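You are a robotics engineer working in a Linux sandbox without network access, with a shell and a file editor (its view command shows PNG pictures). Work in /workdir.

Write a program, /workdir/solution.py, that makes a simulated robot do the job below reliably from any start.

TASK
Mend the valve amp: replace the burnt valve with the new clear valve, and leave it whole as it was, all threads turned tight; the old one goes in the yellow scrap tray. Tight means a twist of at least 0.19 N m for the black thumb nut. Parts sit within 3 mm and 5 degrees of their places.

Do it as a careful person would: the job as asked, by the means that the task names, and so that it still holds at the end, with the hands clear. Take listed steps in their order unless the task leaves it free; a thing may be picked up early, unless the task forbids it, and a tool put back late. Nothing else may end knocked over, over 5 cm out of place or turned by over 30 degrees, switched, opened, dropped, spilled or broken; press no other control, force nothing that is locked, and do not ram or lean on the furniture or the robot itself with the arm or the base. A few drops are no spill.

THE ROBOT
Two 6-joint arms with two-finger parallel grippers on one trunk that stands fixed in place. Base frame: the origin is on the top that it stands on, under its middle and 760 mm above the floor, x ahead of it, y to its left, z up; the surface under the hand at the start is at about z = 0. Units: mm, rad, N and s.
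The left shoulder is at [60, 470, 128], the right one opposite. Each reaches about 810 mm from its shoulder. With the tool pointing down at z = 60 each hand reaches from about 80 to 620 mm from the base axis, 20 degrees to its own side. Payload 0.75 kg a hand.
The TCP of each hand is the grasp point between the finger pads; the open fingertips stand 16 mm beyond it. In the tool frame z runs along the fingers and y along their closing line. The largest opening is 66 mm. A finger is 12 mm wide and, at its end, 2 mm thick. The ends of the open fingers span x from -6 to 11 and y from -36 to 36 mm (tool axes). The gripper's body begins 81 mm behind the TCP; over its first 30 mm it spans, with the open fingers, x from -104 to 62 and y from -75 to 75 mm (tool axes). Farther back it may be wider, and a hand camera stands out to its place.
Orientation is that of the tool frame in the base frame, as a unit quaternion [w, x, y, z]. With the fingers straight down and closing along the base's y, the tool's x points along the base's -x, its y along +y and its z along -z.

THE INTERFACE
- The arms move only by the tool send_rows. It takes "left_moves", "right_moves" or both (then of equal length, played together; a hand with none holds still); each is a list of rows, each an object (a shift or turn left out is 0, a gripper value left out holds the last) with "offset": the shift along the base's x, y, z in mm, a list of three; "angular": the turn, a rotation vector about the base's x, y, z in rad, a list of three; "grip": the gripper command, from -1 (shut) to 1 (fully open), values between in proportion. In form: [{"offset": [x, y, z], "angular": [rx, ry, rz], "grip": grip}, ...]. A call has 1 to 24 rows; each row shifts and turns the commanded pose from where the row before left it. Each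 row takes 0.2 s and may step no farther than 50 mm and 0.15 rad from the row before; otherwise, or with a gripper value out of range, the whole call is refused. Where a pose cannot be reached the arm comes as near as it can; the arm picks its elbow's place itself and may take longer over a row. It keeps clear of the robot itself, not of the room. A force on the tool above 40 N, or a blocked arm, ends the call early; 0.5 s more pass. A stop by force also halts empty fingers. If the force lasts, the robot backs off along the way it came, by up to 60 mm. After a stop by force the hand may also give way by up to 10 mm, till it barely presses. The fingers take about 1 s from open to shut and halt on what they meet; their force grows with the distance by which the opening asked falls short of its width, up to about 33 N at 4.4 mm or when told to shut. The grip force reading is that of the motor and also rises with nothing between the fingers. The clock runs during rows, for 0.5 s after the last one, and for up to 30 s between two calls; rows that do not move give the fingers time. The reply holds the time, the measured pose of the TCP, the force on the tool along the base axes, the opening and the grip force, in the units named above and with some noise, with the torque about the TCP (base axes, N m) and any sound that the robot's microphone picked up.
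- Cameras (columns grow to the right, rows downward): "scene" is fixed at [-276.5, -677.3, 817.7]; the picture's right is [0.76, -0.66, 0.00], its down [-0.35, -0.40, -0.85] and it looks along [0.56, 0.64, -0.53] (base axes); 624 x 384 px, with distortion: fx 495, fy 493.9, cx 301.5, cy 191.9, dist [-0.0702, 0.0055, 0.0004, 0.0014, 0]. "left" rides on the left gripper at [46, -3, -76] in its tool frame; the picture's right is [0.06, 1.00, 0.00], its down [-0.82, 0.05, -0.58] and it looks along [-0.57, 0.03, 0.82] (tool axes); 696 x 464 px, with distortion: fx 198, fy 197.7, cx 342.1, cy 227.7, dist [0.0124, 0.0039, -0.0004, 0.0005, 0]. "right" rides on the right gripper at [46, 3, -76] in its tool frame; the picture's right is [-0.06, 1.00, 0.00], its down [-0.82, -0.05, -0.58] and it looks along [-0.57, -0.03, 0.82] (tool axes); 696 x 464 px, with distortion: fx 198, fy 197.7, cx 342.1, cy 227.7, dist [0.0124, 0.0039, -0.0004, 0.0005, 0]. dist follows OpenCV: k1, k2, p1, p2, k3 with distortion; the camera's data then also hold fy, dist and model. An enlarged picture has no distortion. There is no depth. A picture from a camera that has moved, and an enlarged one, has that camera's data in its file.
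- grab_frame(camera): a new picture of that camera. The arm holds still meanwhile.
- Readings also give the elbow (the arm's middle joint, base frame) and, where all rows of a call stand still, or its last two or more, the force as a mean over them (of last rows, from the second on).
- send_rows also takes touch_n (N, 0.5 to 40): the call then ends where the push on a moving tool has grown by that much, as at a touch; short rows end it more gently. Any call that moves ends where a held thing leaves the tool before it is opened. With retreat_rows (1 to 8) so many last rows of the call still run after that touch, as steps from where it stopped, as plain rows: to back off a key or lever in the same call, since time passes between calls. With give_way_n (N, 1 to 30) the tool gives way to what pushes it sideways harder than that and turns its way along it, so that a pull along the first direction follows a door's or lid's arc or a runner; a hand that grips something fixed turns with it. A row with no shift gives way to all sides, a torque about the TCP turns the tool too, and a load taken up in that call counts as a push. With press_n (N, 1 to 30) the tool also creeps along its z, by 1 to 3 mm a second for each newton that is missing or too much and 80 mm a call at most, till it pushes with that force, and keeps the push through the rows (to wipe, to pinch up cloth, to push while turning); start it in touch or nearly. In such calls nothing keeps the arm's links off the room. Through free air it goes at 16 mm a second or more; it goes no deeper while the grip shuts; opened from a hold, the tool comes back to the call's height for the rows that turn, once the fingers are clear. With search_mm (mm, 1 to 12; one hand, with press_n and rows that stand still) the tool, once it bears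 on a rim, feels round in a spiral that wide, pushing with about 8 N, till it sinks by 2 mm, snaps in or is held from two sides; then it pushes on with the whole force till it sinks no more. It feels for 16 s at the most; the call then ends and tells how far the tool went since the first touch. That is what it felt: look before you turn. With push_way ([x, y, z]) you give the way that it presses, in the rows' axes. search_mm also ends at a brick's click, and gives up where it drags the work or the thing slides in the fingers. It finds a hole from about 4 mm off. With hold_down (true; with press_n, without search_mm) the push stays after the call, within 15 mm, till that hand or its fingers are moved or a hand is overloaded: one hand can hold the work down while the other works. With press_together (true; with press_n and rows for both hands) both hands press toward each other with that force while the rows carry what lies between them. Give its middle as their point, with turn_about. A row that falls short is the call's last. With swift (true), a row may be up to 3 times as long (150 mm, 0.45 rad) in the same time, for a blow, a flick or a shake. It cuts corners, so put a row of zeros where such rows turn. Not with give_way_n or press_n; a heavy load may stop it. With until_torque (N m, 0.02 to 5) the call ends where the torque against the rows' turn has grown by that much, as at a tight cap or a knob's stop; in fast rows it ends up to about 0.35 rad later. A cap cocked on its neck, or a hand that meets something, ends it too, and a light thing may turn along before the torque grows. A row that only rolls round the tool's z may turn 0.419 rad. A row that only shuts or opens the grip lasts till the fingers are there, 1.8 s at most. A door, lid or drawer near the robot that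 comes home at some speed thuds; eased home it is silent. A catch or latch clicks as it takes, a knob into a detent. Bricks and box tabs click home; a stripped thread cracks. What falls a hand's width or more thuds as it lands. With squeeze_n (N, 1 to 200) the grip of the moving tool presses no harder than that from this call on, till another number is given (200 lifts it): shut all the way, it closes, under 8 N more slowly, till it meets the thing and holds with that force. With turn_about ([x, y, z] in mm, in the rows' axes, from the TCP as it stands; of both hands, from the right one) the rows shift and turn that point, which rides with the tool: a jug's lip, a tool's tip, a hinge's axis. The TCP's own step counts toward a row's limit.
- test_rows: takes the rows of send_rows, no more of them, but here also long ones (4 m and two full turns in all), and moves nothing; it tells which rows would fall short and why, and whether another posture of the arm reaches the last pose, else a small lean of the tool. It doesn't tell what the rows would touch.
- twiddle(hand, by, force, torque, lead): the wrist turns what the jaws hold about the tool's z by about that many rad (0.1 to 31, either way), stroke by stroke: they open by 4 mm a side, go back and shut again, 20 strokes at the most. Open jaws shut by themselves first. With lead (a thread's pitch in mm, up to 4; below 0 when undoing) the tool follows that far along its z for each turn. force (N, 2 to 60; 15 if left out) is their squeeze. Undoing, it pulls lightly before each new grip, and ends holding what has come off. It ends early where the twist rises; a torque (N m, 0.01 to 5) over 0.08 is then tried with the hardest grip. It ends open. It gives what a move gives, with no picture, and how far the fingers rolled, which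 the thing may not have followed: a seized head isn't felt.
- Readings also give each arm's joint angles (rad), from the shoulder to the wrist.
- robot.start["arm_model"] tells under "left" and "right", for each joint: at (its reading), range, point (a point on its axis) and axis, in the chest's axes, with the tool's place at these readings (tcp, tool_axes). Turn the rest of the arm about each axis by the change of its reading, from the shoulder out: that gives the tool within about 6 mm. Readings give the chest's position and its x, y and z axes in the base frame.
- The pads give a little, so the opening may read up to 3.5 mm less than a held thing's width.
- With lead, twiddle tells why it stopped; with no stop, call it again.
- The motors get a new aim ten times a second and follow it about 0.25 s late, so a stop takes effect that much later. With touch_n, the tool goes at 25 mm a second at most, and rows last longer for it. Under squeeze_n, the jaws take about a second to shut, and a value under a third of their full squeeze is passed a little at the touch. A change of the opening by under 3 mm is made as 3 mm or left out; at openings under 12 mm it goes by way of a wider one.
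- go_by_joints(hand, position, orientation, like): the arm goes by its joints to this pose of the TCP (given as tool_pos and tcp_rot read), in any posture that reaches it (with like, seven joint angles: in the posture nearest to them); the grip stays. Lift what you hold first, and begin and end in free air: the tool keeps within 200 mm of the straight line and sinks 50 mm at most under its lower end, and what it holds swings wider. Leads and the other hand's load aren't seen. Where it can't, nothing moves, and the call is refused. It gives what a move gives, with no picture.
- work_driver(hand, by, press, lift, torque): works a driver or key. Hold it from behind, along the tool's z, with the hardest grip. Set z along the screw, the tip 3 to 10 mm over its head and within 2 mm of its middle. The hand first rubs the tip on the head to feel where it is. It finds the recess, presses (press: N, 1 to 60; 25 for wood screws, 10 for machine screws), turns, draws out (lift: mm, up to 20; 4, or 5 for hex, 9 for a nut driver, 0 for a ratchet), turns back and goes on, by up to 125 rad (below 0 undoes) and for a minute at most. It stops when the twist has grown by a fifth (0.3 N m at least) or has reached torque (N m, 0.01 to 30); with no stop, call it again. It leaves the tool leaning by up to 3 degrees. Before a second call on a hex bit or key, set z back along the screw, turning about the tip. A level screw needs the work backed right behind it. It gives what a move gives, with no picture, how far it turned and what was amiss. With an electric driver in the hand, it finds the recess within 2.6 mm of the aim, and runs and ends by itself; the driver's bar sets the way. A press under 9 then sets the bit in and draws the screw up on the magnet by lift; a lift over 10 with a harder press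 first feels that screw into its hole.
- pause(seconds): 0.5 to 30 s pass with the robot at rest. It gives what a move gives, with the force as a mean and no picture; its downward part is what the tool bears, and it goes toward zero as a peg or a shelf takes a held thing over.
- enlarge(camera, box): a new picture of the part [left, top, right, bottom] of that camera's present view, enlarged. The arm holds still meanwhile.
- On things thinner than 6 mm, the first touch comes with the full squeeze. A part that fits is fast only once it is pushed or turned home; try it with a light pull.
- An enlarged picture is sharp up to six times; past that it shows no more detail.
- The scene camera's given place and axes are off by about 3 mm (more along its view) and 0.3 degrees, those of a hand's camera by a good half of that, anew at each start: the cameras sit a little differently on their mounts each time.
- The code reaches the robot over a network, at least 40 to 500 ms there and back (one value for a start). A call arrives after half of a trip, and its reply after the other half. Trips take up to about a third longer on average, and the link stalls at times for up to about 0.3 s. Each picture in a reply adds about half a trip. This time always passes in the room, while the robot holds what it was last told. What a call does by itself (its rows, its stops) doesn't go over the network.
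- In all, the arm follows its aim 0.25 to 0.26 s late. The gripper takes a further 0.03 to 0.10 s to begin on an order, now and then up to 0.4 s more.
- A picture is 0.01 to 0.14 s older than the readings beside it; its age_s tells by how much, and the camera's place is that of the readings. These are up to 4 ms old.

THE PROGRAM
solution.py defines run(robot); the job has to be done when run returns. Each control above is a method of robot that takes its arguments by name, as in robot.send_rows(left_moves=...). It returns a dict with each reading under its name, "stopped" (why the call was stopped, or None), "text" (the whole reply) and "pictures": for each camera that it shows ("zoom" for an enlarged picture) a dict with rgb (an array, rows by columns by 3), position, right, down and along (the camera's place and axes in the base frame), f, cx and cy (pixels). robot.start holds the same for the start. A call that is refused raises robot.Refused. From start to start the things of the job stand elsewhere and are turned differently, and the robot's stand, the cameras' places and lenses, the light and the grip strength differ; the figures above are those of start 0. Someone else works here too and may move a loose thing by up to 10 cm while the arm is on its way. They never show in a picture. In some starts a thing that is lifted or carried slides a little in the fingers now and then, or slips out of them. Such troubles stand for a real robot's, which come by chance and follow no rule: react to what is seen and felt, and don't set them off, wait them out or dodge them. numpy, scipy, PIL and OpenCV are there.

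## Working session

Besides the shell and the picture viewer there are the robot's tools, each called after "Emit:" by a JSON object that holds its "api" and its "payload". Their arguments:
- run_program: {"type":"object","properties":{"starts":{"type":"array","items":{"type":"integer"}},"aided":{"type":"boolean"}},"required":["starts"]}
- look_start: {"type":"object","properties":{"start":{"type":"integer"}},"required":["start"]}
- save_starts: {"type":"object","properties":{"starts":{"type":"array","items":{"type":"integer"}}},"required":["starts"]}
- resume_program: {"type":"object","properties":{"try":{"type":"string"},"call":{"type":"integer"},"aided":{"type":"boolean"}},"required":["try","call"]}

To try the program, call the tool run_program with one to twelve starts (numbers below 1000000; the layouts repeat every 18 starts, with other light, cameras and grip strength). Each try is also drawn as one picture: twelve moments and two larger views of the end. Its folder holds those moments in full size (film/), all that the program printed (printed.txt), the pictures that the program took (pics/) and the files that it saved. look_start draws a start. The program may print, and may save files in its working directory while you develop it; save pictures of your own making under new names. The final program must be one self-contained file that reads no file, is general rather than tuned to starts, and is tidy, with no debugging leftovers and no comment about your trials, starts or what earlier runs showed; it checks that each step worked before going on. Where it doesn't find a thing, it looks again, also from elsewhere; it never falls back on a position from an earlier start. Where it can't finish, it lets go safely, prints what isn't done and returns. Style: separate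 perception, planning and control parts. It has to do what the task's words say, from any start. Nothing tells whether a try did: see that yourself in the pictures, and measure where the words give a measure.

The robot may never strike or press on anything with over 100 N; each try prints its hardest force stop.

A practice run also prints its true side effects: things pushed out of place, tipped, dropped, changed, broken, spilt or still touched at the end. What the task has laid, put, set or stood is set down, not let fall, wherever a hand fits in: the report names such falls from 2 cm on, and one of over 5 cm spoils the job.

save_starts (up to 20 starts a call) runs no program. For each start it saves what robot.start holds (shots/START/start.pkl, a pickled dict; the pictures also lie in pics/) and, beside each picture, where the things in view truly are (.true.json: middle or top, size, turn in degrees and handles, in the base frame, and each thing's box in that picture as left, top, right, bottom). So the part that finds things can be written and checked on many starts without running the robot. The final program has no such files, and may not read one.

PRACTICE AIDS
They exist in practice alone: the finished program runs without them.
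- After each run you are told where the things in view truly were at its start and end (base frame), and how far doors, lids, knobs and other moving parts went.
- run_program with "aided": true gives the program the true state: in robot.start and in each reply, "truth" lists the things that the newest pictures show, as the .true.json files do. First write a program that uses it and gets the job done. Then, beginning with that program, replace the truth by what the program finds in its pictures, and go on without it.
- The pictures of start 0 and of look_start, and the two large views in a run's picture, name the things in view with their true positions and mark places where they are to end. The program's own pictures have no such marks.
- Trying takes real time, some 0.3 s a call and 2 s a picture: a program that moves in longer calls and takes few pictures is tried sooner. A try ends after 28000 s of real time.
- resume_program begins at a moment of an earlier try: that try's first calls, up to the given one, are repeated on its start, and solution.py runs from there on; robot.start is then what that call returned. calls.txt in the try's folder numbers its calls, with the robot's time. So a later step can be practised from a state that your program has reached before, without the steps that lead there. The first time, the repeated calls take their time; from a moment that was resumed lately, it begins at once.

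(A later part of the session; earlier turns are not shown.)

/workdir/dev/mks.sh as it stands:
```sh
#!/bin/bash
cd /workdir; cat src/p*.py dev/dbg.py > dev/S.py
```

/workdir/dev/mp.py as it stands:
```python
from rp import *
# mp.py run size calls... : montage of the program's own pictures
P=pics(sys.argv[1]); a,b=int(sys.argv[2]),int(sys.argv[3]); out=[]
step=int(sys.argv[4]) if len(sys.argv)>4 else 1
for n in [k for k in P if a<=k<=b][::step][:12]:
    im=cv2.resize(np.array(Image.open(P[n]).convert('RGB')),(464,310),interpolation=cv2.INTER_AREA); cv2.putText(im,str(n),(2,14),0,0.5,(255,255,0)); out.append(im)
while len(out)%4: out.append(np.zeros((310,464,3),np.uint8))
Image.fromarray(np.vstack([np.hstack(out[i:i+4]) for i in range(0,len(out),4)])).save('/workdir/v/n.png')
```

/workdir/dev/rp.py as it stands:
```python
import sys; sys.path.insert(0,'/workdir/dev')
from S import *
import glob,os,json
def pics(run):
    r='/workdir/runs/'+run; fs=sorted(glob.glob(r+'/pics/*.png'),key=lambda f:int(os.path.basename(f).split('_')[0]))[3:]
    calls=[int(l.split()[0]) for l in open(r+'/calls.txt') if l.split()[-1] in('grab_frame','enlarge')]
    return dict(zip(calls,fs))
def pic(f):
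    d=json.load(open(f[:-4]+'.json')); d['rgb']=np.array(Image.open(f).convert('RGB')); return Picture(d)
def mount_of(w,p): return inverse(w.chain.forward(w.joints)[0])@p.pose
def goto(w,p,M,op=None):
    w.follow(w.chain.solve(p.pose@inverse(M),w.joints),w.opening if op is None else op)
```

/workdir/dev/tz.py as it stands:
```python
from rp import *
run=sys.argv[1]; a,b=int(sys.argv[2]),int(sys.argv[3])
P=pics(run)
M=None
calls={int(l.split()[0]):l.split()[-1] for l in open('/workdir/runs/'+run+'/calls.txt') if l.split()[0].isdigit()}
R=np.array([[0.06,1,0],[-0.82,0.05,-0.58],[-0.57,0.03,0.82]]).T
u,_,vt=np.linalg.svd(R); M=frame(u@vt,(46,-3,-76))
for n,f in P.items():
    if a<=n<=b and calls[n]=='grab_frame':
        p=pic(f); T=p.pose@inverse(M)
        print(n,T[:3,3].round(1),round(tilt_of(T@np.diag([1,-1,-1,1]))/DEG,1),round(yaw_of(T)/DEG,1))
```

Emit:
{"api": "run_program", "payload": {"starts": [259,260,261,262,263,264,265,266,267,268,269,270]}}

```text
start 259: the program ran to its end; ended at 909 s after 559 calls; force stops 0; side effects: none; picture: runs/096_start259/film.png
truly, at the start (base frame, mm): red valve amp middle [258.0, 150.0, 88.0], turned -90.0 degrees; steel valve guard middle [240.0, 150.0, 146.0], turned -90.0 degrees; clear valve middle [240.0, 186.0, 103.0], turned -90.0 degrees; clear valve middle [220.0, -35.0, 54.0], turned -90.0 degrees; black thumb nut middle [240.0, 242.0, 158.0], turned -90.0 degrees; black thumb nut middle [240.0, 58.0, 158.0], turned -90.0 degrees; burnt valve middle [240.0, 114.0, 103.0], turned -90.0 degrees; amp scrap top [309.0, -82.0, 15.0], turned -90.0 degrees; music box lid middle [268.0, -630.0, 80.0], turned to -0.0 degrees (shut 0.0, open 100.0); coffee mill crank middle [490.0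, -383.0, 101.0], turned to 0.0 degrees (shut 0.0, open 360.0); coffee bean jar middle [470.0, -470.0, 50.0], turned -90.0 degrees; music box crank middle [280.0, -657.0, 40.0], turned to 0.0 degrees (shut 0.0, open 360.0); music box middle [270.0, -630.0, 38.0], turned -90.0 degrees; coffee pot middle [270.0, -263.0, 45.0], turned 90.0 degrees; valve amp leaflet middle [464.0, 356.0, 133.0], turned -90.0 degrees; tea glass middle [450.0, -620.0, 43.0], turned 90.0 degrees
truly, at the end (base frame, mm): red valve amp middle [255.0, 152.0, 88.0], turned -91.0 degrees; steel valve guard middle [237.0, 153.0, 145.0], turned -91.0 degrees; clear valve middle [238.0, 188.0, 103.0], turned -91.0 degrees; clear valve middle [237.0, 116.0, 103.0], turned -91.0 degrees; black thumb nut middle [240.0, 244.0, 158.0], turned -148.0 degrees; black thumb nut middle [235.0, 60.0, 158.0], turned -145.0 degrees; burnt valve middle [309.0, -86.0, 31.0], turned 172.0 degrees; amp scrap top [310.0, -91.0, 15.0], turned -90.0 degrees; music box lid middle [268.0, -630.0, 80.0], turned to -0.0 degrees (shut 0.0, open 100.0); coffee mill crank middle [490.0, -383.0, 101.0], turned to 0.0 degrees (shut 0.0, open 360.0); coffee bean jar middle [470.0, -470.0, 50.0], turned -90.0 degrees; repair work board middle [265.0, 150.0, 13.0], turned -90.0 degrees; music box crank middle [280.0, -657.0, 40.0], turned to 0.0 degrees (shut 0.0, open 360.0); music box middle [270.0, -630.0, 38.0], turned -90.0 degrees; soda stand head middle [530.0, 70.0, 385.0], slid to 0.0 (shut 0.0, open 150.0); coffee pot middle [270.0, -263.0, 45.0], turned 90.0 degrees
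truly, parts that move: music box lid turns from 0 (shut) to 100 (open) degrees: -0 at the start, -0 to -0 on the way, -0 at the end; coffee mill crank turns from 0 (shut) to 360 (open) degrees: 0 at the start, 0 to 0 on the way, 0 at the end; music box crank turns from 0 (shut) to 360 (open) degrees: 0 at the start, 0 to 0 on the way, 0 at the end; soda stand head slides from 0 (shut) to 150 (open) mm: 0 at the start, 0 to 0 on the way, 0 at the end; soda siphon stand gas button slides from 0 (shut) to 6 (open) mm: -0 at the start, -0 to -0 on the way, -0 at the end
Trouble: the amp is not where it should be.
Thumb nut 1 is tight at 0.38 N m.
Thumb nut 2 is tight at 0.37 N m.
The amp is mended.

start 260: the program ran to its end; ended at 726 s after 499 calls; force stops 0; side effects: none; picture: runs/096_start260/film.png
truly, at the start (base frame, mm): red valve amp middle [258.0, 150.0, 88.0], turned -90.0 degrees; steel valve guard middle [240.0, 150.0, 146.0], turned -90.0 degrees; clear valve middle [240.0, 186.0, 103.0], turned -90.0 degrees; clear valve middle [220.0, -35.0, 54.0], turned -90.0 degrees; black thumb nut middle [240.0, 242.0, 158.0], turned -90.0 degrees; black thumb nut middle [240.0, 58.0, 158.0], turned -90.0 degrees; burnt valve middle [240.0, 114.0, 103.0], turned -90.0 degrees; amp scrap top [309.0, -82.0, 15.0], turned -90.0 degrees; valve amp leaflet middle [464.0, 356.0, 133.0], turned -90.0 degrees; music box lid middle [268.0, -630.0, 80.0], turned to -0.0 degrees (shut 0.0, open 100.0); coffee mill crank middle [490.0, -383.0, 101.0], turned to 0.0 degrees (shut 0.0, open 360.0); coffee bean jar middle [470.0, -470.0, 50.0], turned -90.0 degrees; music box crank middle [280.0, -657.0, 40.0], turned to 0.0 degrees (shut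 0.0, open 360.0); music box middle [270.0, -630.0, 38.0], turned -90.0 degrees; coffee pot middle [270.0, -263.0, 45.0], turned 90.0 degrees; tea glass middle [450.0, -620.0, 43.0], turned 90.0 degrees
truly, at the end (base frame, mm): red valve amp middle [258.0, 150.0, 88.0], turned -90.0 degrees; steel valve guard middle [240.0, 150.0, 145.0], turned -90.0 degrees; clear valve middle [240.0, 186.0, 103.0], turned -90.0 degrees; clear valve middle [240.0, 114.0, 103.0], turned -90.0 degrees; black thumb nut middle [240.0, 242.0, 158.0], turned -158.0 degrees; black thumb nut middle [240.0, 58.0, 158.0], turned -135.0 degrees; burnt valve middle [314.0, -76.0, 31.0], turned 174.0 degrees; amp scrap top [311.0, -87.0, 15.0], turned -90.0 degrees; music box lid middle [268.0, -630.0, 80.0], turned to -0.0 degrees (shut 0.0, open 100.0); coffee mill crank middle [490.0, -383.0, 101.0], turned to 0.0 degrees (shut 0.0, open 360.0); coffee bean jar middle [470.0, -470.0, 50.0], turned -90.0 degrees; repair work board middle [265.0, 150.0, 13.0], turned -90.0 degrees; music box crank middle [280.0, -657.0, 40.0], turned to 0.0 degrees (shut 0.0, open 360.0); music box middle [270.0, -630.0, 38.0], turned -90.0 degrees; soda stand head middle [530.0, 70.0, 385.0], slid to 0.0 (shut 0.0, open 150.0); coffee pot middle [270.0, -263.0, 45.0], turned 90.0 degrees
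truly, parts that move: music box lid turns from 0 (shut) to 100 (open) degrees: -0 at the start, -0 to -0 on the way, -0 at the end; coffee mill crank turns from 0 (shut) to 360 (open) degrees: 0 at the start, 0 to 0 on the way, 0 at the end; music box crank turns from 0 (shut) to 360 (open) degrees: 0 at the start, 0 to 0 on the way, 0 at the end; soda stand head slides from 0 (shut) to 150 (open) mm: 0 at the start, 0 to 0 on the way, 0 at the end; soda siphon stand gas button slides from 0 (shut) to 6 (open) mm: -0 at the start, -0 to -0 on the way, -0 at the end
Thumb nut 1 is tight at 0.44 N m.
Thumb nut 2 is tight at 0.35 N m.
The amp is mended.

start 261: the program ran to its end; ended at 767 s after 544 calls; force stops 0; side effects: none; picture: runs/096_start261/film.png
truly, at the start (base frame, mm): red valve amp middle [258.0, 150.0, 88.0], turned -90.0 degrees; steel valve guard middle [240.0, 150.0, 146.0], turned -90.0 degrees; clear valve middle [240.0, 186.0, 103.0], turned -90.0 degrees; clear valve middle [220.0, -35.0, 54.0], turned -90.0 degrees; black thumb nut middle [240.0, 242.0, 158.0], turned -90.0 degrees; black thumb nut middle [240.0, 58.0, 158.0], turned -90.0 degrees; burnt valve middle [240.0, 114.0, 103.0], turned -90.0 degrees; amp scrap top [309.0, -82.0, 15.0], turned -90.0 degrees; valve amp leaflet middle [464.0, 356.0, 133.0], turned -90.0 degrees; music box lid middle [268.0, -630.0, 80.0], turned to -0.0 degrees (shut 0.0, open 100.0); coffee mill crank middle [490.0, -383.0, 101.0], turned to 0.0 degrees (shut 0.0, open 360.0); coffee bean jar middle [470.0, -470.0, 50.0], turned -90.0 degrees; soda stand head middle [530.0, 70.0, 385.0], slid to 0.0 (shut 0.0, open 150.0); soda siphon stand gas button middle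 [530.0, 70.0, 411.0], slid to -0.0 (shut 0.0, open 6.0); coffee pot middle [270.0, -263.0, 45.0], turned 90.0 degrees; music box crank middle [280.0, -657.0, 40.0], turned to 0.0 degrees (shut 0.0, open 360.0)
truly, at the end (base frame, mm): red valve amp middle [258.0, 151.0, 88.0], turned -90.0 degrees; steel valve guard middle [240.0, 150.0, 145.0], turned -90.0 degrees; clear valve middle [240.0, 187.0, 103.0], turned -90.0 degrees; clear valve middle [239.0, 115.0, 103.0], turned -90.0 degrees; black thumb nut middle [240.0, 243.0, 158.0], turned -145.0 degrees; black thumb nut middle [239.0, 59.0, 158.0], turned -121.0 degrees; burnt valve middle [309.0, -75.0, 30.0], turned -173.0 degrees; amp scrap top [309.0, -82.0, 15.0], turned -90.0 degrees; music box lid middle [268.0, -630.0, 80.0], turned to -0.0 degrees (shut 0.0, open 100.0); coffee mill crank middle [490.0, -383.0, 101.0], turned to 0.0 degrees (shut 0.0, open 360.0); coffee bean jar middle [470.0, -470.0, 50.0], turned -90.0 degrees; repair work board middle [265.0, 150.0, 13.0], turned -90.0 degrees; coffee pot middle [270.0, -263.0, 45.0], turned 90.0 degrees; music box crank middle [280.0, -657.0, 40.0], turned to 0.0 degrees (shut 0.0, open 360.0); music box middle [270.0, -630.0, 38.0], turned -90.0 degrees; valve amp leaflet middle [464.0, 356.0, 133.0], turned -90.0 degrees
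truly, parts that move: music box lid turns from 0 (shut) to 100 (open) degrees: -0 at the start, -0 to -0 on the way, -0 at the end; coffee mill crank turns from 0 (shut) to 360 (open) degrees: 0 at the start, 0 to 0 on the way, 0 at the end; soda stand head slides from 0 (shut) to 150 (open) mm: 0 at the start, 0 to 0 on the way, 0 at the end; soda siphon stand gas button slides from 0 (shut) to 6 (open) mm: -0 at the start, -0 to -0 on the way, -0 at the end; music box crank turns from 0 (shut) to 360 (open) degrees: 0 at the start, 0 to 0 on the way, 0 at the end
Thumb nut 1 is tight at 0.36 N m.
Thumb nut 2 is tight at 0.33 N m.
The amp is mended.

start 262: the program ran to its end; ended at 770 s after 514 calls; force stops 0; side effects: none; picture: runs/096_start262/film.png
truly, at the start (base frame, mm): red valve amp middle [258.0, 150.0, 88.0], turned -90.0 degrees; steel valve guard middle [240.0, 150.0, 146.0], turned -90.0 degrees; clear valve middle [240.0, 186.0, 103.0], turned -90.0 degrees; clear valve middle [220.0, -35.0, 54.0], turned -90.0 degrees; black thumb nut middle [240.0, 242.0, 158.0], turned -90.0 degrees; black thumb nut middle [240.0, 58.0, 158.0], turned -90.0 degrees; burnt valve middle [240.0, 114.0, 103.0], turned -90.0 degrees; amp scrap top [309.0, -82.0, 15.0], turned -90.0 degrees; valve amp leaflet middle [464.0, 356.0, 133.0], turned -90.0 degrees; music box lid middle [268.0, -630.0, 80.0], turned to -0.0 degrees (shut 0.0, open 100.0); coffee mill crank middle [490.0, -383.0, 101.0], turned to 0.0 degrees (shut 0.0, open 360.0); coffee bean jar middle [470.0, -470.0, 50.0], turned -90.0 degrees; music box crank middle [280.0, -657.0, 40.0], turned to 0.0 degrees (shut 0.0, open 360.0); music box middle [270.0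, -630.0, 38.0], turned -90.0 degrees; coffee pot middle [270.0, -263.0, 45.0], turned 90.0 degrees; tea glass middle [450.0, -620.0, 43.0], turned 90.0 degrees
truly, at the end (base frame, mm): red valve amp middle [258.0, 150.0, 88.0], turned -90.0 degrees; steel valve guard middle [240.0, 150.0, 145.0], turned -90.0 degrees; clear valve middle [240.0, 186.0, 103.0], turned -90.0 degrees; clear valve middle [240.0, 114.0, 103.0], turned -91.0 degrees; black thumb nut middle [240.0, 242.0, 158.0], turned -143.0 degrees; black thumb nut middle [240.0, 58.0, 158.0], turned -138.0 degrees; burnt valve middle [310.0, -81.0, 31.0], turned 172.0 degrees; amp scrap top [309.0, -84.0, 15.0], turned -90.0 degrees; music box lid middle [268.0, -630.0, 80.0], turned to -0.0 degrees (shut 0.0, open 100.0); coffee mill crank middle [490.0, -383.0, 101.0], turned to 0.0 degrees (shut 0.0, open 360.0); coffee bean jar middle [470.0, -470.0, 50.0], turned -90.0 degrees; repair work board middle [265.0, 150.0, 13.0], turned -90.0 degrees; music box crank middle [280.0, -657.0, 40.0], turned to 0.0 degrees (shut 0.0, open 360.0); soda stand head middle [530.0, 70.0, 385.0], slid to 0.0 (shut 0.0, open 150.0); music box middle [270.0, -630.0, 38.0], turned -90.0 degrees; coffee pot middle [270.0, -263.0, 45.0], turned 90.0 degrees
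truly, parts that move: music box lid turns from 0 (shut) to 100 (open) degrees: -0 at the start, -0 to -0 on the way, -0 at the end; coffee mill crank turns from 0 (shut) to 360 (open) degrees: 0 at the start, 0 to 0 on the way, 0 at the end; music box crank turns from 0 (shut) to 360 (open) degrees: 0 at the start, 0 to 0 on the way, 0 at the end; soda stand head slides from 0 (shut) to 150 (open) mm: 0 at the start, 0 to 0 on the way, 0 at the end; soda siphon stand gas button slides from 0 (shut) to 6 (open) mm: -0 at the start, -0 to -0 on the way, -0 at the end
Thumb nut 1 is tight at 0.34 N m.
Thumb nut 2 is tight at 0.36 N m.
The amp is mended.

start 263: the program ran to its end; ended at 730 s after 480 calls; force stops 0; side effects: none; picture: runs/096_start263/film.png
truly, at the start (base frame, mm): red valve amp middle [258.0, 150.0, 88.0], turned -90.0 degrees; steel valve guard middle [240.0, 150.0, 146.0], turned -90.0 degrees; clear valve middle [240.0, 186.0, 103.0], turned -90.0 degrees; clear valve middle [220.0, -35.0, 54.0], turned -90.0 degrees; black thumb nut middle [240.0, 242.0, 158.0], turned -90.0 degrees; black thumb nut middle [240.0, 58.0, 158.0], turned -90.0 degrees; burnt valve middle [240.0, 114.0, 103.0], turned -90.0 degrees; amp scrap top [309.0, -82.0, 15.0], turned -90.0 degrees; music box lid middle [268.0, -630.0, 80.0], turned to -0.0 degrees (shut 0.0, open 100.0); valve amp leaflet middle [464.0, 356.0, 133.0], turned -90.0 degrees; coffee mill crank middle [490.0, -383.0, 101.0], turned to 0.0 degrees (shut 0.0, open 360.0); coffee bean jar middle [470.0, -470.0, 50.0], turned -90.0 degrees; coffee pot middle [270.0, -263.0, 45.0], turned 90.0 degrees; music box crank middle [280.0, -657.0, 40.0], turned to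 0.0 degrees (shut 0.0, open 360.0); music box middle [270.0, -630.0, 38.0], turned -90.0 degrees; soda stand head middle [530.0, 70.0, 385.0], slid to 0.0 (shut 0.0, open 150.0)
truly, at the end (base frame, mm): red valve amp middle [258.0, 150.0, 88.0], turned -90.0 degrees; steel valve guard middle [240.0, 150.0, 145.0], turned -90.0 degrees; clear valve middle [240.0, 186.0, 103.0], turned -90.0 degrees; clear valve middle [240.0, 114.0, 103.0], turned -90.0 degrees; black thumb nut middle [240.0, 242.0, 158.0], turned -155.0 degrees; black thumb nut middle [240.0, 58.0, 158.0], turned -135.0 degrees; burnt valve middle [313.0, -76.0, 31.0], turned 172.0 degrees; amp scrap top [309.0, -82.0, 15.0], turned -90.0 degrees; music box lid middle [268.0, -630.0, 80.0], turned to -0.0 degrees (shut 0.0, open 100.0); coffee mill crank middle [490.0, -383.0, 101.0], turned to 0.0 degrees (shut 0.0, open 360.0); coffee bean jar middle [470.0, -470.0, 50.0], turned -90.0 degrees; repair work board middle [265.0, 150.0, 13.0], turned -90.0 degrees; soda stand head middle [530.0, 70.0, 385.0], slid to 0.0 (shut 0.0, open 150.0); music box crank middle [280.0, -657.0, 40.0], turned to 0.0 degrees (shut 0.0, open 360.0); coffee pot middle [270.0, -263.0, 45.0], turned 90.0 degrees; music box middle [270.0, -630.0, 38.0], turned -90.0 degrees
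truly, parts that move: music box lid turns from 0 (shut) to 100 (open) degrees: -0 at the start, -0 to -0 on the way, -0 at the end; coffee mill crank turns from 0 (shut) to 360 (open) degrees: 0 at the start, 0 to 0 on the way, 0 at the end; music box crank turns from 0 (shut) to 360 (open) degrees: 0 at the start, 0 to 0 on the way, 0 at the end; soda stand head slides from 0 (shut) to 150 (open) mm: 0 at the start, 0 to 0 on the way, 0 at the end; soda siphon stand gas button slides from 0 (shut) to 6 (open) mm: -0 at the start, -0 to -0 on the way, -0 at the end
Thumb nut 1 is tight at 0.38 N m.
Thumb nut 2 is tight at 0.39 N m.
The amp is mended.

start 264: the program ran to its end; ended at 685 s after 482 calls; force stops 0; side effects: none; picture: runs/096_start264/film.png
truly, at the start (base frame, mm): red valve amp middle [258.0, 150.0, 88.0], turned -90.0 degrees; steel valve guard middle [240.0, 150.0, 146.0], turned -90.0 degrees; clear valve middle [240.0, 186.0, 103.0], turned -90.0 degrees; clear valve middle [220.0, -35.0, 54.0], turned -90.0 degrees; black thumb nut middle [240.0, 242.0, 158.0], turned -90.0 degrees; black thumb nut middle [240.0, 58.0, 158.0], turned -90.0 degrees; burnt valve middle [240.0, 114.0, 103.0], turned -90.0 degrees; amp scrap top [309.0, -82.0, 15.0], turned -90.0 degrees; valve amp leaflet middle [464.0, 356.0, 133.0], turned -90.0 degrees; music box lid middle [268.0, -630.0, 80.0], turned to -0.0 degrees (shut 0.0, open 100.0); coffee mill crank middle [490.0, -383.0, 101.0], turned to 0.0 degrees (shut 0.0, open 360.0); coffee bean jar middle [470.0, -470.0, 50.0], turned -90.0 degrees; music box crank middle [280.0, -657.0, 40.0], turned to 0.0 degrees (shut 0.0, open 360.0); music box middle [270.0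, -630.0, 38.0], turned -90.0 degrees; soda stand head middle [530.0, 70.0, 385.0], slid to 0.0 (shut 0.0, open 150.0); coffee pot middle [270.0, -263.0, 45.0], turned 90.0 degrees
truly, at the end (base frame, mm): red valve amp middle [258.0, 150.0, 88.0], turned -90.0 degrees; steel valve guard middle [241.0, 150.0, 145.0], turned -90.0 degrees; clear valve middle [240.0, 186.0, 103.0], turned -90.0 degrees; clear valve middle [240.0, 114.0, 103.0], turned -90.0 degrees; black thumb nut middle [240.0, 242.0, 158.0], turned -155.0 degrees; black thumb nut middle [240.0, 58.0, 158.0], turned -136.0 degrees; burnt valve middle [318.0, -79.0, 31.0], turned 159.0 degrees; amp scrap top [312.0, -83.0, 15.0], turned -90.0 degrees; music box lid middle [268.0, -630.0, 80.0], turned to -0.0 degrees (shut 0.0, open 100.0); coffee mill crank middle [490.0, -383.0, 101.0], turned to 0.0 degrees (shut 0.0, open 360.0); coffee bean jar middle [470.0, -470.0, 50.0], turned -90.0 degrees; repair work board middle [265.0, 150.0, 13.0], turned -90.0 degrees; music box crank middle [280.0, -657.0, 40.0], turned to 0.0 degrees (shut 0.0, open 360.0); music box middle [270.0, -630.0, 38.0], turned -90.0 degrees; soda stand head middle [530.0, 70.0, 385.0], slid to 0.0 (shut 0.0, open 150.0); coffee pot middle [270.0, -263.0, 45.0], turned 90.0 degrees
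truly, parts that move: music box lid turns from 0 (shut) to 100 (open) degrees: -0 at the start, -0 to -0 on the way, -0 at the end; coffee mill crank turns from 0 (shut) to 360 (open) degrees: 0 at the start, 0 to 0 on the way, 0 at the end; music box crank turns from 0 (shut) to 360 (open) degrees: 0 at the start, 0 to 0 on the way, 0 at the end; soda stand head slides from 0 (shut) to 150 (open) mm: 0 at the start, 0 to 0 on the way, 0 at the end; soda siphon stand gas button slides from 0 (shut) to 6 (open) mm: -0 at the start, -0 to -0 on the way, -0 at the end
Thumb nut 1 is tight at 0.35 N m.
Thumb nut 2 is tight at 0.37 N m.
The amp is mended.

start 265: the program ran to its end; ended at 669 s after 512 calls; force stops 0; side effects: none; picture: runs/096_start265/film.png
truly, at the start (base frame, mm): red valve amp middle [258.0, 150.0, 88.0], turned -90.0 degrees; steel valve guard middle [240.0, 150.0, 146.0], turned -90.0 degrees; clear valve middle [240.0, 186.0, 103.0], turned -90.0 degrees; clear valve middle [220.0, -35.0, 54.0], turned -90.0 degrees; black thumb nut middle [240.0, 242.0, 158.0], turned -90.0 degrees; black thumb nut middle [240.0, 58.0, 158.0], turned -90.0 degrees; burnt valve middle [240.0, 114.0, 103.0], turned -90.0 degrees; amp scrap top [309.0, -82.0, 15.0], turned -90.0 degrees; valve amp leaflet middle [464.0, 356.0, 133.0], turned -90.0 degrees; music box lid middle [268.0, -630.0, 80.0], turned to -0.0 degrees (shut 0.0, open 100.0); coffee mill crank middle [490.0, -383.0, 101.0], turned to 0.0 degrees (shut 0.0, open 360.0); coffee bean jar middle [470.0, -470.0, 50.0], turned -90.0 degrees; music box crank middle [280.0, -657.0, 40.0], turned to 0.0 degrees (shut 0.0, open 360.0); music box middle [270.0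, -630.0, 38.0], turned -90.0 degrees; coffee pot middle [270.0, -263.0, 45.0], turned 90.0 degrees; tea glass middle [450.0, -620.0, 43.0], turned 90.0 degrees
truly, at the end (base frame, mm): red valve amp middle [258.0, 150.0, 88.0], turned -90.0 degrees; steel valve guard middle [241.0, 150.0, 145.0], turned -90.0 degrees; clear valve middle [240.0, 186.0, 103.0], turned -90.0 degrees; clear valve middle [240.0, 114.0, 103.0], turned -91.0 degrees; black thumb nut middle [240.0, 242.0, 158.0], turned -166.0 degrees; black thumb nut middle [240.0, 58.0, 158.0], turned -145.0 degrees; burnt valve middle [312.0, -82.0, 31.0], turned 173.0 degrees; amp scrap top [309.0, -82.0, 15.0], turned -90.0 degrees; music box lid middle [268.0, -630.0, 80.0], turned to -0.0 degrees (shut 0.0, open 100.0); coffee mill crank middle [490.0, -383.0, 101.0], turned to 0.0 degrees (shut 0.0, open 360.0); coffee bean jar middle [470.0, -470.0, 50.0], turned -90.0 degrees; repair work board middle [265.0, 150.0, 13.0], turned -90.0 degrees; music box crank middle [280.0, -657.0, 40.0], turned to 0.0 degrees (shut 0.0, open 360.0); music box middle [270.0, -630.0, 38.0], turned -90.0 degrees; coffee pot middle [270.0, -263.0, 45.0], turned 90.0 degrees; soda stand head middle [530.0, 70.0, 385.0], slid to 0.0 (shut 0.0, open 150.0)
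truly, parts that move: music box lid turns from 0 (shut) to 100 (open) degrees: -0 at the start, -0 to -0 on the way, -0 at the end; coffee mill crank turns from 0 (shut) to 360 (open) degrees: 0 at the start, 0 to 0 on the way, 0 at the end; music box crank turns from 0 (shut) to 360 (open) degrees: 0 at the start, 0 to 0 on the way, 0 at the end; soda stand head slides from 0 (shut) to 150 (open) mm: 0 at the start, 0 to 0 on the way, 0 at the end; soda siphon stand gas button slides from 0 (shut) to 6 (open) mm: -0 at the start, -0 to -0 on the way, -0 at the end
Thumb nut 1 is tight at 0.35 N m.
Thumb nut 2 is tight at 0.38 N m.
The amp is mended.

start 266: the program ran to its end; ended at 227 s after 145 calls; force stops 0; side effects: none; picture: runs/096_start266/film.png
truly, at the start (base frame, mm): red valve amp middle [258.0, 150.0, 88.0], turned -90.0 degrees; steel valve guard middle [240.0, 150.0, 146.0], turned -90.0 degrees; clear valve middle [240.0, 186.0, 103.0], turned -90.0 degrees; clear valve middle [220.0, -35.0, 54.0], turned -90.0 degrees; black thumb nut middle [240.0, 242.0, 158.0], turned -90.0 degrees; black thumb nut middle [240.0, 58.0, 158.0], turned -90.0 degrees; burnt valve middle [240.0, 114.0, 103.0], turned -90.0 degrees; amp scrap top [309.0, -82.0, 15.0], turned -90.0 degrees; valve amp leaflet middle [464.0, 356.0, 133.0], turned -90.0 degrees; music box lid middle [268.0, -630.0, 80.0], turned to -0.0 degrees (shut 0.0, open 100.0); coffee mill crank middle [490.0, -383.0, 101.0], turned to 0.0 degrees (shut 0.0, open 360.0); coffee bean jar middle [470.0, -470.0, 50.0], turned -90.0 degrees; coffee pot middle [270.0, -263.0, 45.0], turned 90.0 degrees; music box crank middle [280.0, -657.0, 40.0], turned to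 0.0 degrees (shut 0.0, open 360.0); music box middle [270.0, -630.0, 38.0], turned -90.0 degrees; soda stand head middle [530.0, 70.0, 385.0], slid to 0.0 (shut 0.0, open 150.0)
truly, at the end (base frame, mm): red valve amp middle [258.0, 150.0, 88.0], turned -90.0 degrees; steel valve guard middle [240.0, 150.0, 146.0], turned -90.0 degrees; clear valve middle [240.0, 186.0, 103.0], turned -90.0 degrees; clear valve middle [220.0, -35.0, 54.0], turned -90.0 degrees; black thumb nut middle [240.0, 242.0, 158.0], turned -90.0 degrees; black thumb nut middle [233.0, 421.0, 17.0], turned -94.0 degrees; burnt valve middle [240.0, 114.0, 103.0], turned -90.0 degrees; amp scrap top [309.0, -82.0, 15.0], turned -90.0 degrees; valve amp leaflet middle [464.0, 356.0, 133.0], turned -90.0 degrees; music box lid middle [268.0, -630.0, 80.0], turned to -0.0 degrees (shut 0.0, open 100.0); coffee mill crank middle [490.0, -383.0, 101.0], turned to 0.0 degrees (shut 0.0, open 360.0); coffee bean jar middle [470.0, -470.0, 50.0], turned -90.0 degrees; repair work board middle [265.0, 150.0, 13.0], turned -90.0 degrees; coffee pot middle [270.0, -263.0, 45.0], turned 90.0 degrees; music box crank middle [280.0, -657.0, 40.0], turned to 0.0 degrees (shut 0.0, open 360.0); music box middle [270.0, -630.0, 38.0], turned -90.0 degrees
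truly, parts that move: music box lid turns from 0 (shut) to 100 (open) degrees: -0 at the start, -0 to -0 on the way, -0 at the end; coffee mill crank turns from 0 (shut) to 360 (open) degrees: 0 at the start, 0 to 0 on the way, 0 at the end; music box crank turns from 0 (shut) to 360 (open) degrees: 0 at the start, 0 to 0 on the way, 0 at the end; soda stand head slides from 0 (shut) to 150 (open) mm: 0 at the start, 0 to 0 on the way, 0 at the end; soda siphon stand gas button slides from 0 (shut) to 6 (open) mm: -0 at the start, -0 to -0 on the way, -0 at the end
Trouble: the thumb nut is not where it should be.
Trouble: the thumb nut is not where it should be.
Trouble: the thumb nut is not where it should be.
Trouble: the thumb nut is not where it should be.
Trouble: the thumb nut is not where it should be.
Not done: take off the first thumb nut; take off the second thumb nut; take off the guard; tell which valve is burnt; pull and scrap the burnt valve; plug in the new valve; gather what has fallen; put the guard back; screw the first thumb nut tight; screw the second thumb nut tight; take the hand away.

start 267: the program ran to its end; ended at 731 s after 506 calls; force stops 0; side effects: none; picture: runs/096_start267/film.png
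truly, at the start (base frame, mm): red valve amp middle [258.0, 150.0, 88.0], turned -90.0 degrees; steel valve guard middle [240.0, 150.0, 146.0], turned -90.0 degrees; clear valve middle [240.0, 186.0, 103.0], turned -90.0 degrees; clear valve middle [220.0, -35.0, 54.0], turned -90.0 degrees; black thumb nut middle [240.0, 242.0, 158.0], turned -90.0 degrees; black thumb nut middle [240.0, 58.0, 158.0], turned -90.0 degrees; burnt valve middle [240.0, 114.0, 103.0], turned -90.0 degrees; amp scrap top [309.0, -82.0, 15.0], turned -90.0 degrees; music box lid middle [268.0, -630.0, 80.0], turned to -0.0 degrees (shut 0.0, open 100.0); valve amp leaflet middle [464.0, 356.0, 133.0], turned -90.0 degrees; coffee mill crank middle [490.0, -383.0, 101.0], turned to 0.0 degrees (shut 0.0, open 360.0); coffee bean jar middle [470.0, -470.0, 50.0], turned -90.0 degrees; music box crank middle [280.0, -657.0, 40.0], turned to 0.0 degrees (shut 0.0, open 360.0); music box middle [270.0, -630.0, 38.0], turned -90.0 degrees; coffee pot middle [270.0, -263.0, 45.0], turned 90.0 degrees; soda stand head middle [530.0, 70.0, 385.0], slid to 0.0 (shut 0.0, open 150.0)
truly, at the end (base frame, mm): red valve amp middle [258.0, 150.0, 88.0], turned -90.0 degrees; steel valve guard middle [240.0, 151.0, 145.0], turned -90.0 degrees; clear valve middle [240.0, 186.0, 103.0], turned -90.0 degrees; clear valve middle [240.0, 114.0, 103.0], turned -90.0 degrees; black thumb nut middle [240.0, 242.0, 158.0], turned -161.0 degrees; black thumb nut middle [240.0, 58.0, 158.0], turned -148.0 degrees; burnt valve middle [314.0, -73.0, 31.0], turned -173.0 degrees; amp scrap top [309.0, -82.0, 15.0], turned -90.0 degrees; music box lid middle [268.0, -630.0, 80.0], turned to -0.0 degrees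 (shut 0.0, open 100.0); coffee mill crank middle [490.0, -383.0, 101.0], turned to 0.0 degrees (shut 0.0, open 360.0); coffee bean jar middle [470.0, -470.0, 50.0], turned -90.0 degrees; repair work board middle [265.0, 150.0, 13.0], turned -90.0 degrees; music box crank middle [280.0, -657.0, 40.0], turned to 0.0 degrees (shut 0.0, open 360.0); music box middle [270.0, -630.0, 38.0], turned -90.0 degrees; coffee pot middle [270.0, -263.0, 45.0], turned 90.0 degrees; soda stand head middle [530.0, 70.0, 385.0], slid to 0.0 (shut 0.0, open 150.0)
truly, parts that move: music box lid turns from 0 (shut) to 100 (open) degrees: -0 at the start, -0 to -0 on the way, -0 at the end; coffee mill crank turns from 0 (shut) to 360 (open) degrees: 0 at the start, 0 to 0 on the way, 0 at the end; music box crank turns from 0 (shut) to 360 (open) degrees: 0 at the start, 0 to 0 on the way, 0 at the end; soda stand head slides from 0 (shut) to 150 (open) mm: 0 at the start, 0 to 0 on the way, 0 at the end; soda siphon stand gas button slides from 0 (shut) to 6 (open) mm: -0 at the start, -0 to -0 on the way, -0 at the end
Thumb nut 1 is tight at 0.38 N m.
Thumb nut 2 is tight at 0.34 N m.
The amp is mended.

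start 268: the program ran to its end; ended at 700 s after 516 calls; force stops 0; side effects: none; picture: runs/096_start268/film.png
truly, at the start (base frame, mm): red valve amp middle [258.0, 150.0, 88.0], turned -90.0 degrees; steel valve guard middle [240.0, 150.0, 146.0], turned -90.0 degrees; clear valve middle [240.0, 186.0, 103.0], turned -90.0 degrees; clear valve middle [220.0, -35.0, 54.0], turned -90.0 degrees; black thumb nut middle [240.0, 242.0, 158.0], turned -90.0 degrees; black thumb nut middle [240.0, 58.0, 158.0], turned -90.0 degrees; burnt valve middle [240.0, 114.0, 103.0], turned -90.0 degrees; amp scrap top [309.0, -82.0, 15.0], turned -90.0 degrees; valve amp leaflet middle [464.0, 356.0, 133.0], turned -90.0 degrees; music box lid middle [268.0, -630.0, 80.0], turned to -0.0 degrees (shut 0.0, open 100.0); coffee mill crank middle [490.0, -383.0, 101.0], turned to 0.0 degrees (shut 0.0, open 360.0); coffee bean jar middle [470.0, -470.0, 50.0], turned -90.0 degrees; music box crank middle [280.0, -657.0, 40.0], turned to 0.0 degrees (shut 0.0, open 360.0); music box middle [270.0, -630.0, 38.0], turned -90.0 degrees; coffee pot middle [270.0, -263.0, 45.0], turned 90.0 degrees; tea glass middle [450.0, -620.0, 43.0], turned 90.0 degrees
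truly, at the end (base frame, mm): red valve amp middle [258.0, 150.0, 88.0], turned -90.0 degrees; steel valve guard middle [240.0, 150.0, 145.0], turned -90.0 degrees; clear valve middle [240.0, 186.0, 103.0], turned -90.0 degrees; clear valve middle [240.0, 114.0, 103.0], turned -91.0 degrees; black thumb nut middle [240.0, 242.0, 158.0], turned -160.0 degrees; black thumb nut middle [240.0, 58.0, 158.0], turned -131.0 degrees; burnt valve middle [309.0, -73.0, 31.0], turned -173.0 degrees; amp scrap top [309.0, -82.0, 15.0], turned -90.0 degrees; music box lid middle [268.0, -630.0, 80.0], turned to -0.0 degrees (shut 0.0, open 100.0); coffee mill crank middle [490.0, -383.0, 101.0], turned to 0.0 degrees (shut 0.0, open 360.0); coffee bean jar middle [470.0, -470.0, 50.0], turned -90.0 degrees; repair work board middle [265.0, 150.0, 13.0], turned -90.0 degrees; music box crank middle [280.0, -657.0, 40.0], turned to 0.0 degrees (shut 0.0, open 360.0); music box middle [270.0, -630.0, 38.0], turned -90.0 degrees; soda stand head middle [530.0, 70.0, 385.0], slid to 0.0 (shut 0.0, open 150.0); coffee pot middle [270.0, -263.0, 45.0], turned 90.0 degrees
truly, parts that move: music box lid turns from 0 (shut) to 100 (open) degrees: -0 at the start, -0 to -0 on the way, -0 at the end; coffee mill crank turns from 0 (shut) to 360 (open) degrees: 0 at the start, 0 to 0 on the way, 0 at the end; music box crank turns from 0 (shut) to 360 (open) degrees: 0 at the start, 0 to 0 on the way, 0 at the end; soda stand head slides from 0 (shut) to 150 (open) mm: 0 at the start, 0 to 0 on the way, 0 at the end; soda siphon stand gas button slides from 0 (shut) to 6 (open) mm: -0 at the start, -0 to -0 on the way, -0 at the end
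Thumb nut 1 is tight at 0.34 N m.
Thumb nut 2 is tight at 0.36 N m.
The amp is mended.

start 269: the program ran to its end; ended at 726 s after 476 calls; force stops 0; side effects: none; picture: runs/096_start269/film.png
truly, at the start (base frame, mm): red valve amp middle [258.0, 150.0, 88.0], turned -90.0 degrees; steel valve guard middle [240.0, 150.0, 146.0], turned -90.0 degrees; clear valve middle [240.0, 186.0, 103.0], turned -90.0 degrees; clear valve middle [220.0, -35.0, 54.0], turned -90.0 degrees; black thumb nut middle [240.0, 242.0, 158.0], turned -90.0 degrees; black thumb nut middle [240.0, 58.0, 158.0], turned -90.0 degrees; burnt valve middle [240.0, 114.0, 103.0], turned -90.0 degrees; amp scrap top [309.0, -82.0, 15.0], turned -90.0 degrees; valve amp leaflet middle [464.0, 356.0, 133.0], turned -90.0 degrees; music box lid middle [268.0, -630.0, 80.0], turned to -0.0 degrees (shut 0.0, open 100.0); coffee mill crank middle [490.0, -383.0, 101.0], turned to 0.0 degrees (shut 0.0, open 360.0); soda stand head middle [530.0, 70.0, 385.0], slid to 0.0 (shut 0.0, open 150.0); coffee bean jar middle [470.0, -470.0, 50.0], turned -90.0 degrees; soda siphon stand gas button middle [530.0, 70.0, 411.0], slid to -0.0 (shut 0.0, open 6.0); music box crank middle [280.0, -657.0, 40.0], turned to 0.0 degrees (shut 0.0, open 360.0); music box middle [270.0, -630.0, 38.0], turned -90.0 degrees
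truly, at the end (base frame, mm): red valve amp middle [258.0, 150.0, 88.0], turned -90.0 degrees; steel valve guard middle [240.0, 149.0, 145.0], turned -90.0 degrees; clear valve middle [240.0, 186.0, 103.0], turned -90.0 degrees; clear valve middle [240.0, 114.0, 103.0], turned -90.0 degrees; black thumb nut middle [240.0, 242.0, 158.0], turned -147.0 degrees; black thumb nut middle [240.0, 58.0, 158.0], turned -136.0 degrees; burnt valve middle [312.0, -78.0, 31.0], turned 172.0 degrees; amp scrap top [309.0, -87.0, 15.0], turned -90.0 degrees; music box lid middle [268.0, -630.0, 80.0], turned to -0.0 degrees (shut 0.0, open 100.0); coffee mill crank middle [490.0, -383.0, 101.0], turned to 0.0 degrees (shut 0.0, open 360.0); coffee bean jar middle [470.0, -470.0, 50.0], turned -90.0 degrees; repair work board middle [265.0, 150.0, 13.0], turned -90.0 degrees; music box crank middle [280.0, -657.0, 40.0], turned to 0.0 degrees (shut 0.0, open 360.0); music box middle [270.0, -630.0, 38.0], turned -90.0 degrees; soda stand head middle [530.0, 70.0, 385.0], slid to 0.0 (shut 0.0, open 150.0); coffee pot middle [270.0, -263.0, 45.0], turned 90.0 degrees
truly, parts that move: music box lid turns from 0 (shut) to 100 (open) degrees: -0 at the start, -0 to -0 on the way, -0 at the end; coffee mill crank turns from 0 (shut) to 360 (open) degrees: 0 at the start, 0 to 0 on the way, 0 at the end; soda stand head slides from 0 (shut) to 150 (open) mm: 0 at the start, 0 to 0 on the way, 0 at the end; soda siphon stand gas button slides from 0 (shut) to 6 (open) mm: -0 at the start, -0 to -0 on the way, -0 at the end; music box crank turns from 0 (shut) to 360 (open) degrees: 0 at the start, 0 to 0 on the way, 0 at the end
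Thumb nut 1 is tight at 0.38 N m.
Thumb nut 2 is tight at 0.33 N m.
The amp is mended.

start 270: the program ran to its end; ended at 716 s after 486 calls; force stops 0; side effects: none; picture: runs/096_start270/film.png
truly, at the start (base frame, mm): red valve amp middle [258.0, 150.0, 88.0], turned -90.0 degrees; steel valve guard middle [240.0, 150.0, 146.0], turned -90.0 degrees; clear valve middle [240.0, 186.0, 103.0], turned -90.0 degrees; clear valve middle [220.0, -35.0, 54.0], turned -90.0 degrees; black thumb nut middle [240.0, 242.0, 158.0], turned -90.0 degrees; black thumb nut middle [240.0, 58.0, 158.0], turned -90.0 degrees; burnt valve middle [240.0, 114.0, 103.0], turned -90.0 degrees; amp scrap top [309.0, -82.0, 15.0], turned -90.0 degrees; music box lid middle [268.0, -630.0, 80.0], turned to -0.0 degrees (shut 0.0, open 100.0); valve amp leaflet middle [464.0, 356.0, 133.0], turned -90.0 degrees; coffee mill crank middle [490.0, -383.0, 101.0], turned to 0.0 degrees (shut 0.0, open 360.0); coffee bean jar middle [470.0, -470.0, 50.0], turned -90.0 degrees; music box crank middle [280.0, -657.0, 40.0], turned to 0.0 degrees (shut 0.0, open 360.0); music box middle [270.0, -630.0, 38.0], turned -90.0 degrees; coffee pot middle [270.0, -263.0, 45.0], turned 90.0 degrees; tea glass middle [450.0, -620.0, 43.0], turned 90.0 degrees
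truly, at the end (base frame, mm): red valve amp middle [258.0, 150.0, 88.0], turned -90.0 degrees; steel valve guard middle [240.0, 150.0, 145.0], turned -90.0 degrees; clear valve middle [240.0, 186.0, 103.0], turned -90.0 degrees; clear valve middle [240.0, 114.0, 103.0], turned -89.0 degrees; black thumb nut middle [240.0, 242.0, 158.0], turned -157.0 degrees; black thumb nut middle [239.0, 58.0, 158.0], turned -139.0 degrees; burnt valve middle [311.0, -81.0, 31.0], turned 172.0 degrees; amp scrap top [309.0, -83.0, 15.0], turned -90.0 degrees; music box lid middle [268.0, -630.0, 80.0], turned to -0.0 degrees (shut 0.0, open 100.0); coffee mill crank middle [490.0, -383.0, 101.0], turned to 0.0 degrees (shut 0.0, open 360.0); coffee bean jar middle [470.0, -470.0, 50.0], turned -90.0 degrees; music box crank middle [280.0, -657.0, 40.0], turned to 0.0 degrees (shut 0.0, open 360.0); repair work board middle [265.0, 150.0, 13.0], turned -90.0 degrees; music box middle [270.0, -630.0, 38.0], turned -90.0 degrees; soda stand head middle [530.0, 70.0, 385.0], slid to 0.0 (shut 0.0, open 150.0); coffee pot middle [270.0, -263.0, 45.0], turned 90.0 degrees
truly, parts that move: music box lid turns from 0 (shut) to 100 (open) degrees: -0 at the start, -0 to -0 on the way, -0 at the end; coffee mill crank turns from 0 (shut) to 360 (open) degrees: 0 at the start, 0 to 0 on the way, 0 at the end; music box crank turns from 0 (shut) to 360 (open) degrees: 0 at the start, 0 to 0 on the way, 0 at the end; soda stand head slides from 0 (shut) to 150 (open) mm: 0 at the start, 0 to 0 on the way, 0 at the end; soda siphon stand gas button slides from 0 (shut) to 6 (open) mm: -0 at the start, -0 to -0 on the way, -0 at the end
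Thumb nut 1 is tight at 0.39 N m.
Thumb nut 2 is tight at 0.36 N m.
The amp is mended.
```

```bash
cd /workdir && bash dev/mks.sh; cd dev; python tz.py 096_start266 60 150; python mp.py 096_start266 72 112
```

```text
64 [244.2  61.2 178.8] 1.1 131.2
71 [244.3  61.4 214.3] 1.4 95.8
75 [229.  423.   68.1] 1.1 -24.0
81 [237.8 424.5  69.5] 0.9 -24.3
83 [237.7 424.5  69.6] 0.9 -24.3
91 [259.9 158.3 328.7] 1.6 -4.5
92 [259.9 158.3 328.7] 1.6 -4.5
97 [253.6 428.3  65.1] 2.1 -15.4
99 [253.6 428.3  65.1] 2.1 -15.4
105 [256.4 154.4 330.4] 1.8 -4.8
106 [256.3 154.5 330.5] 1.8 -4.8
110 [254.1 424.9  64.6] 1.3 -16.0
112 [254.1 424.9  64.6] 1.3 -16.0
118 [253.4 158.6 332.5] 1.6 -5.3
119 [253.4 158.6 332.5] 1.6 -5.3
123 [256.1 425.6  66.6] 1.2 -16.3
125 [256.1 425.6  66.6] 1.2 -16.3
133 [256.6 160.5 331.7] 2.0 -4.5
134 [256.6 160.5 331.7] 2.0 -4.5
138 [257.4 424.3  65.3] 0.9 -16.4
140 [257.4 424.3  65.3] 0.9 -16.4
```

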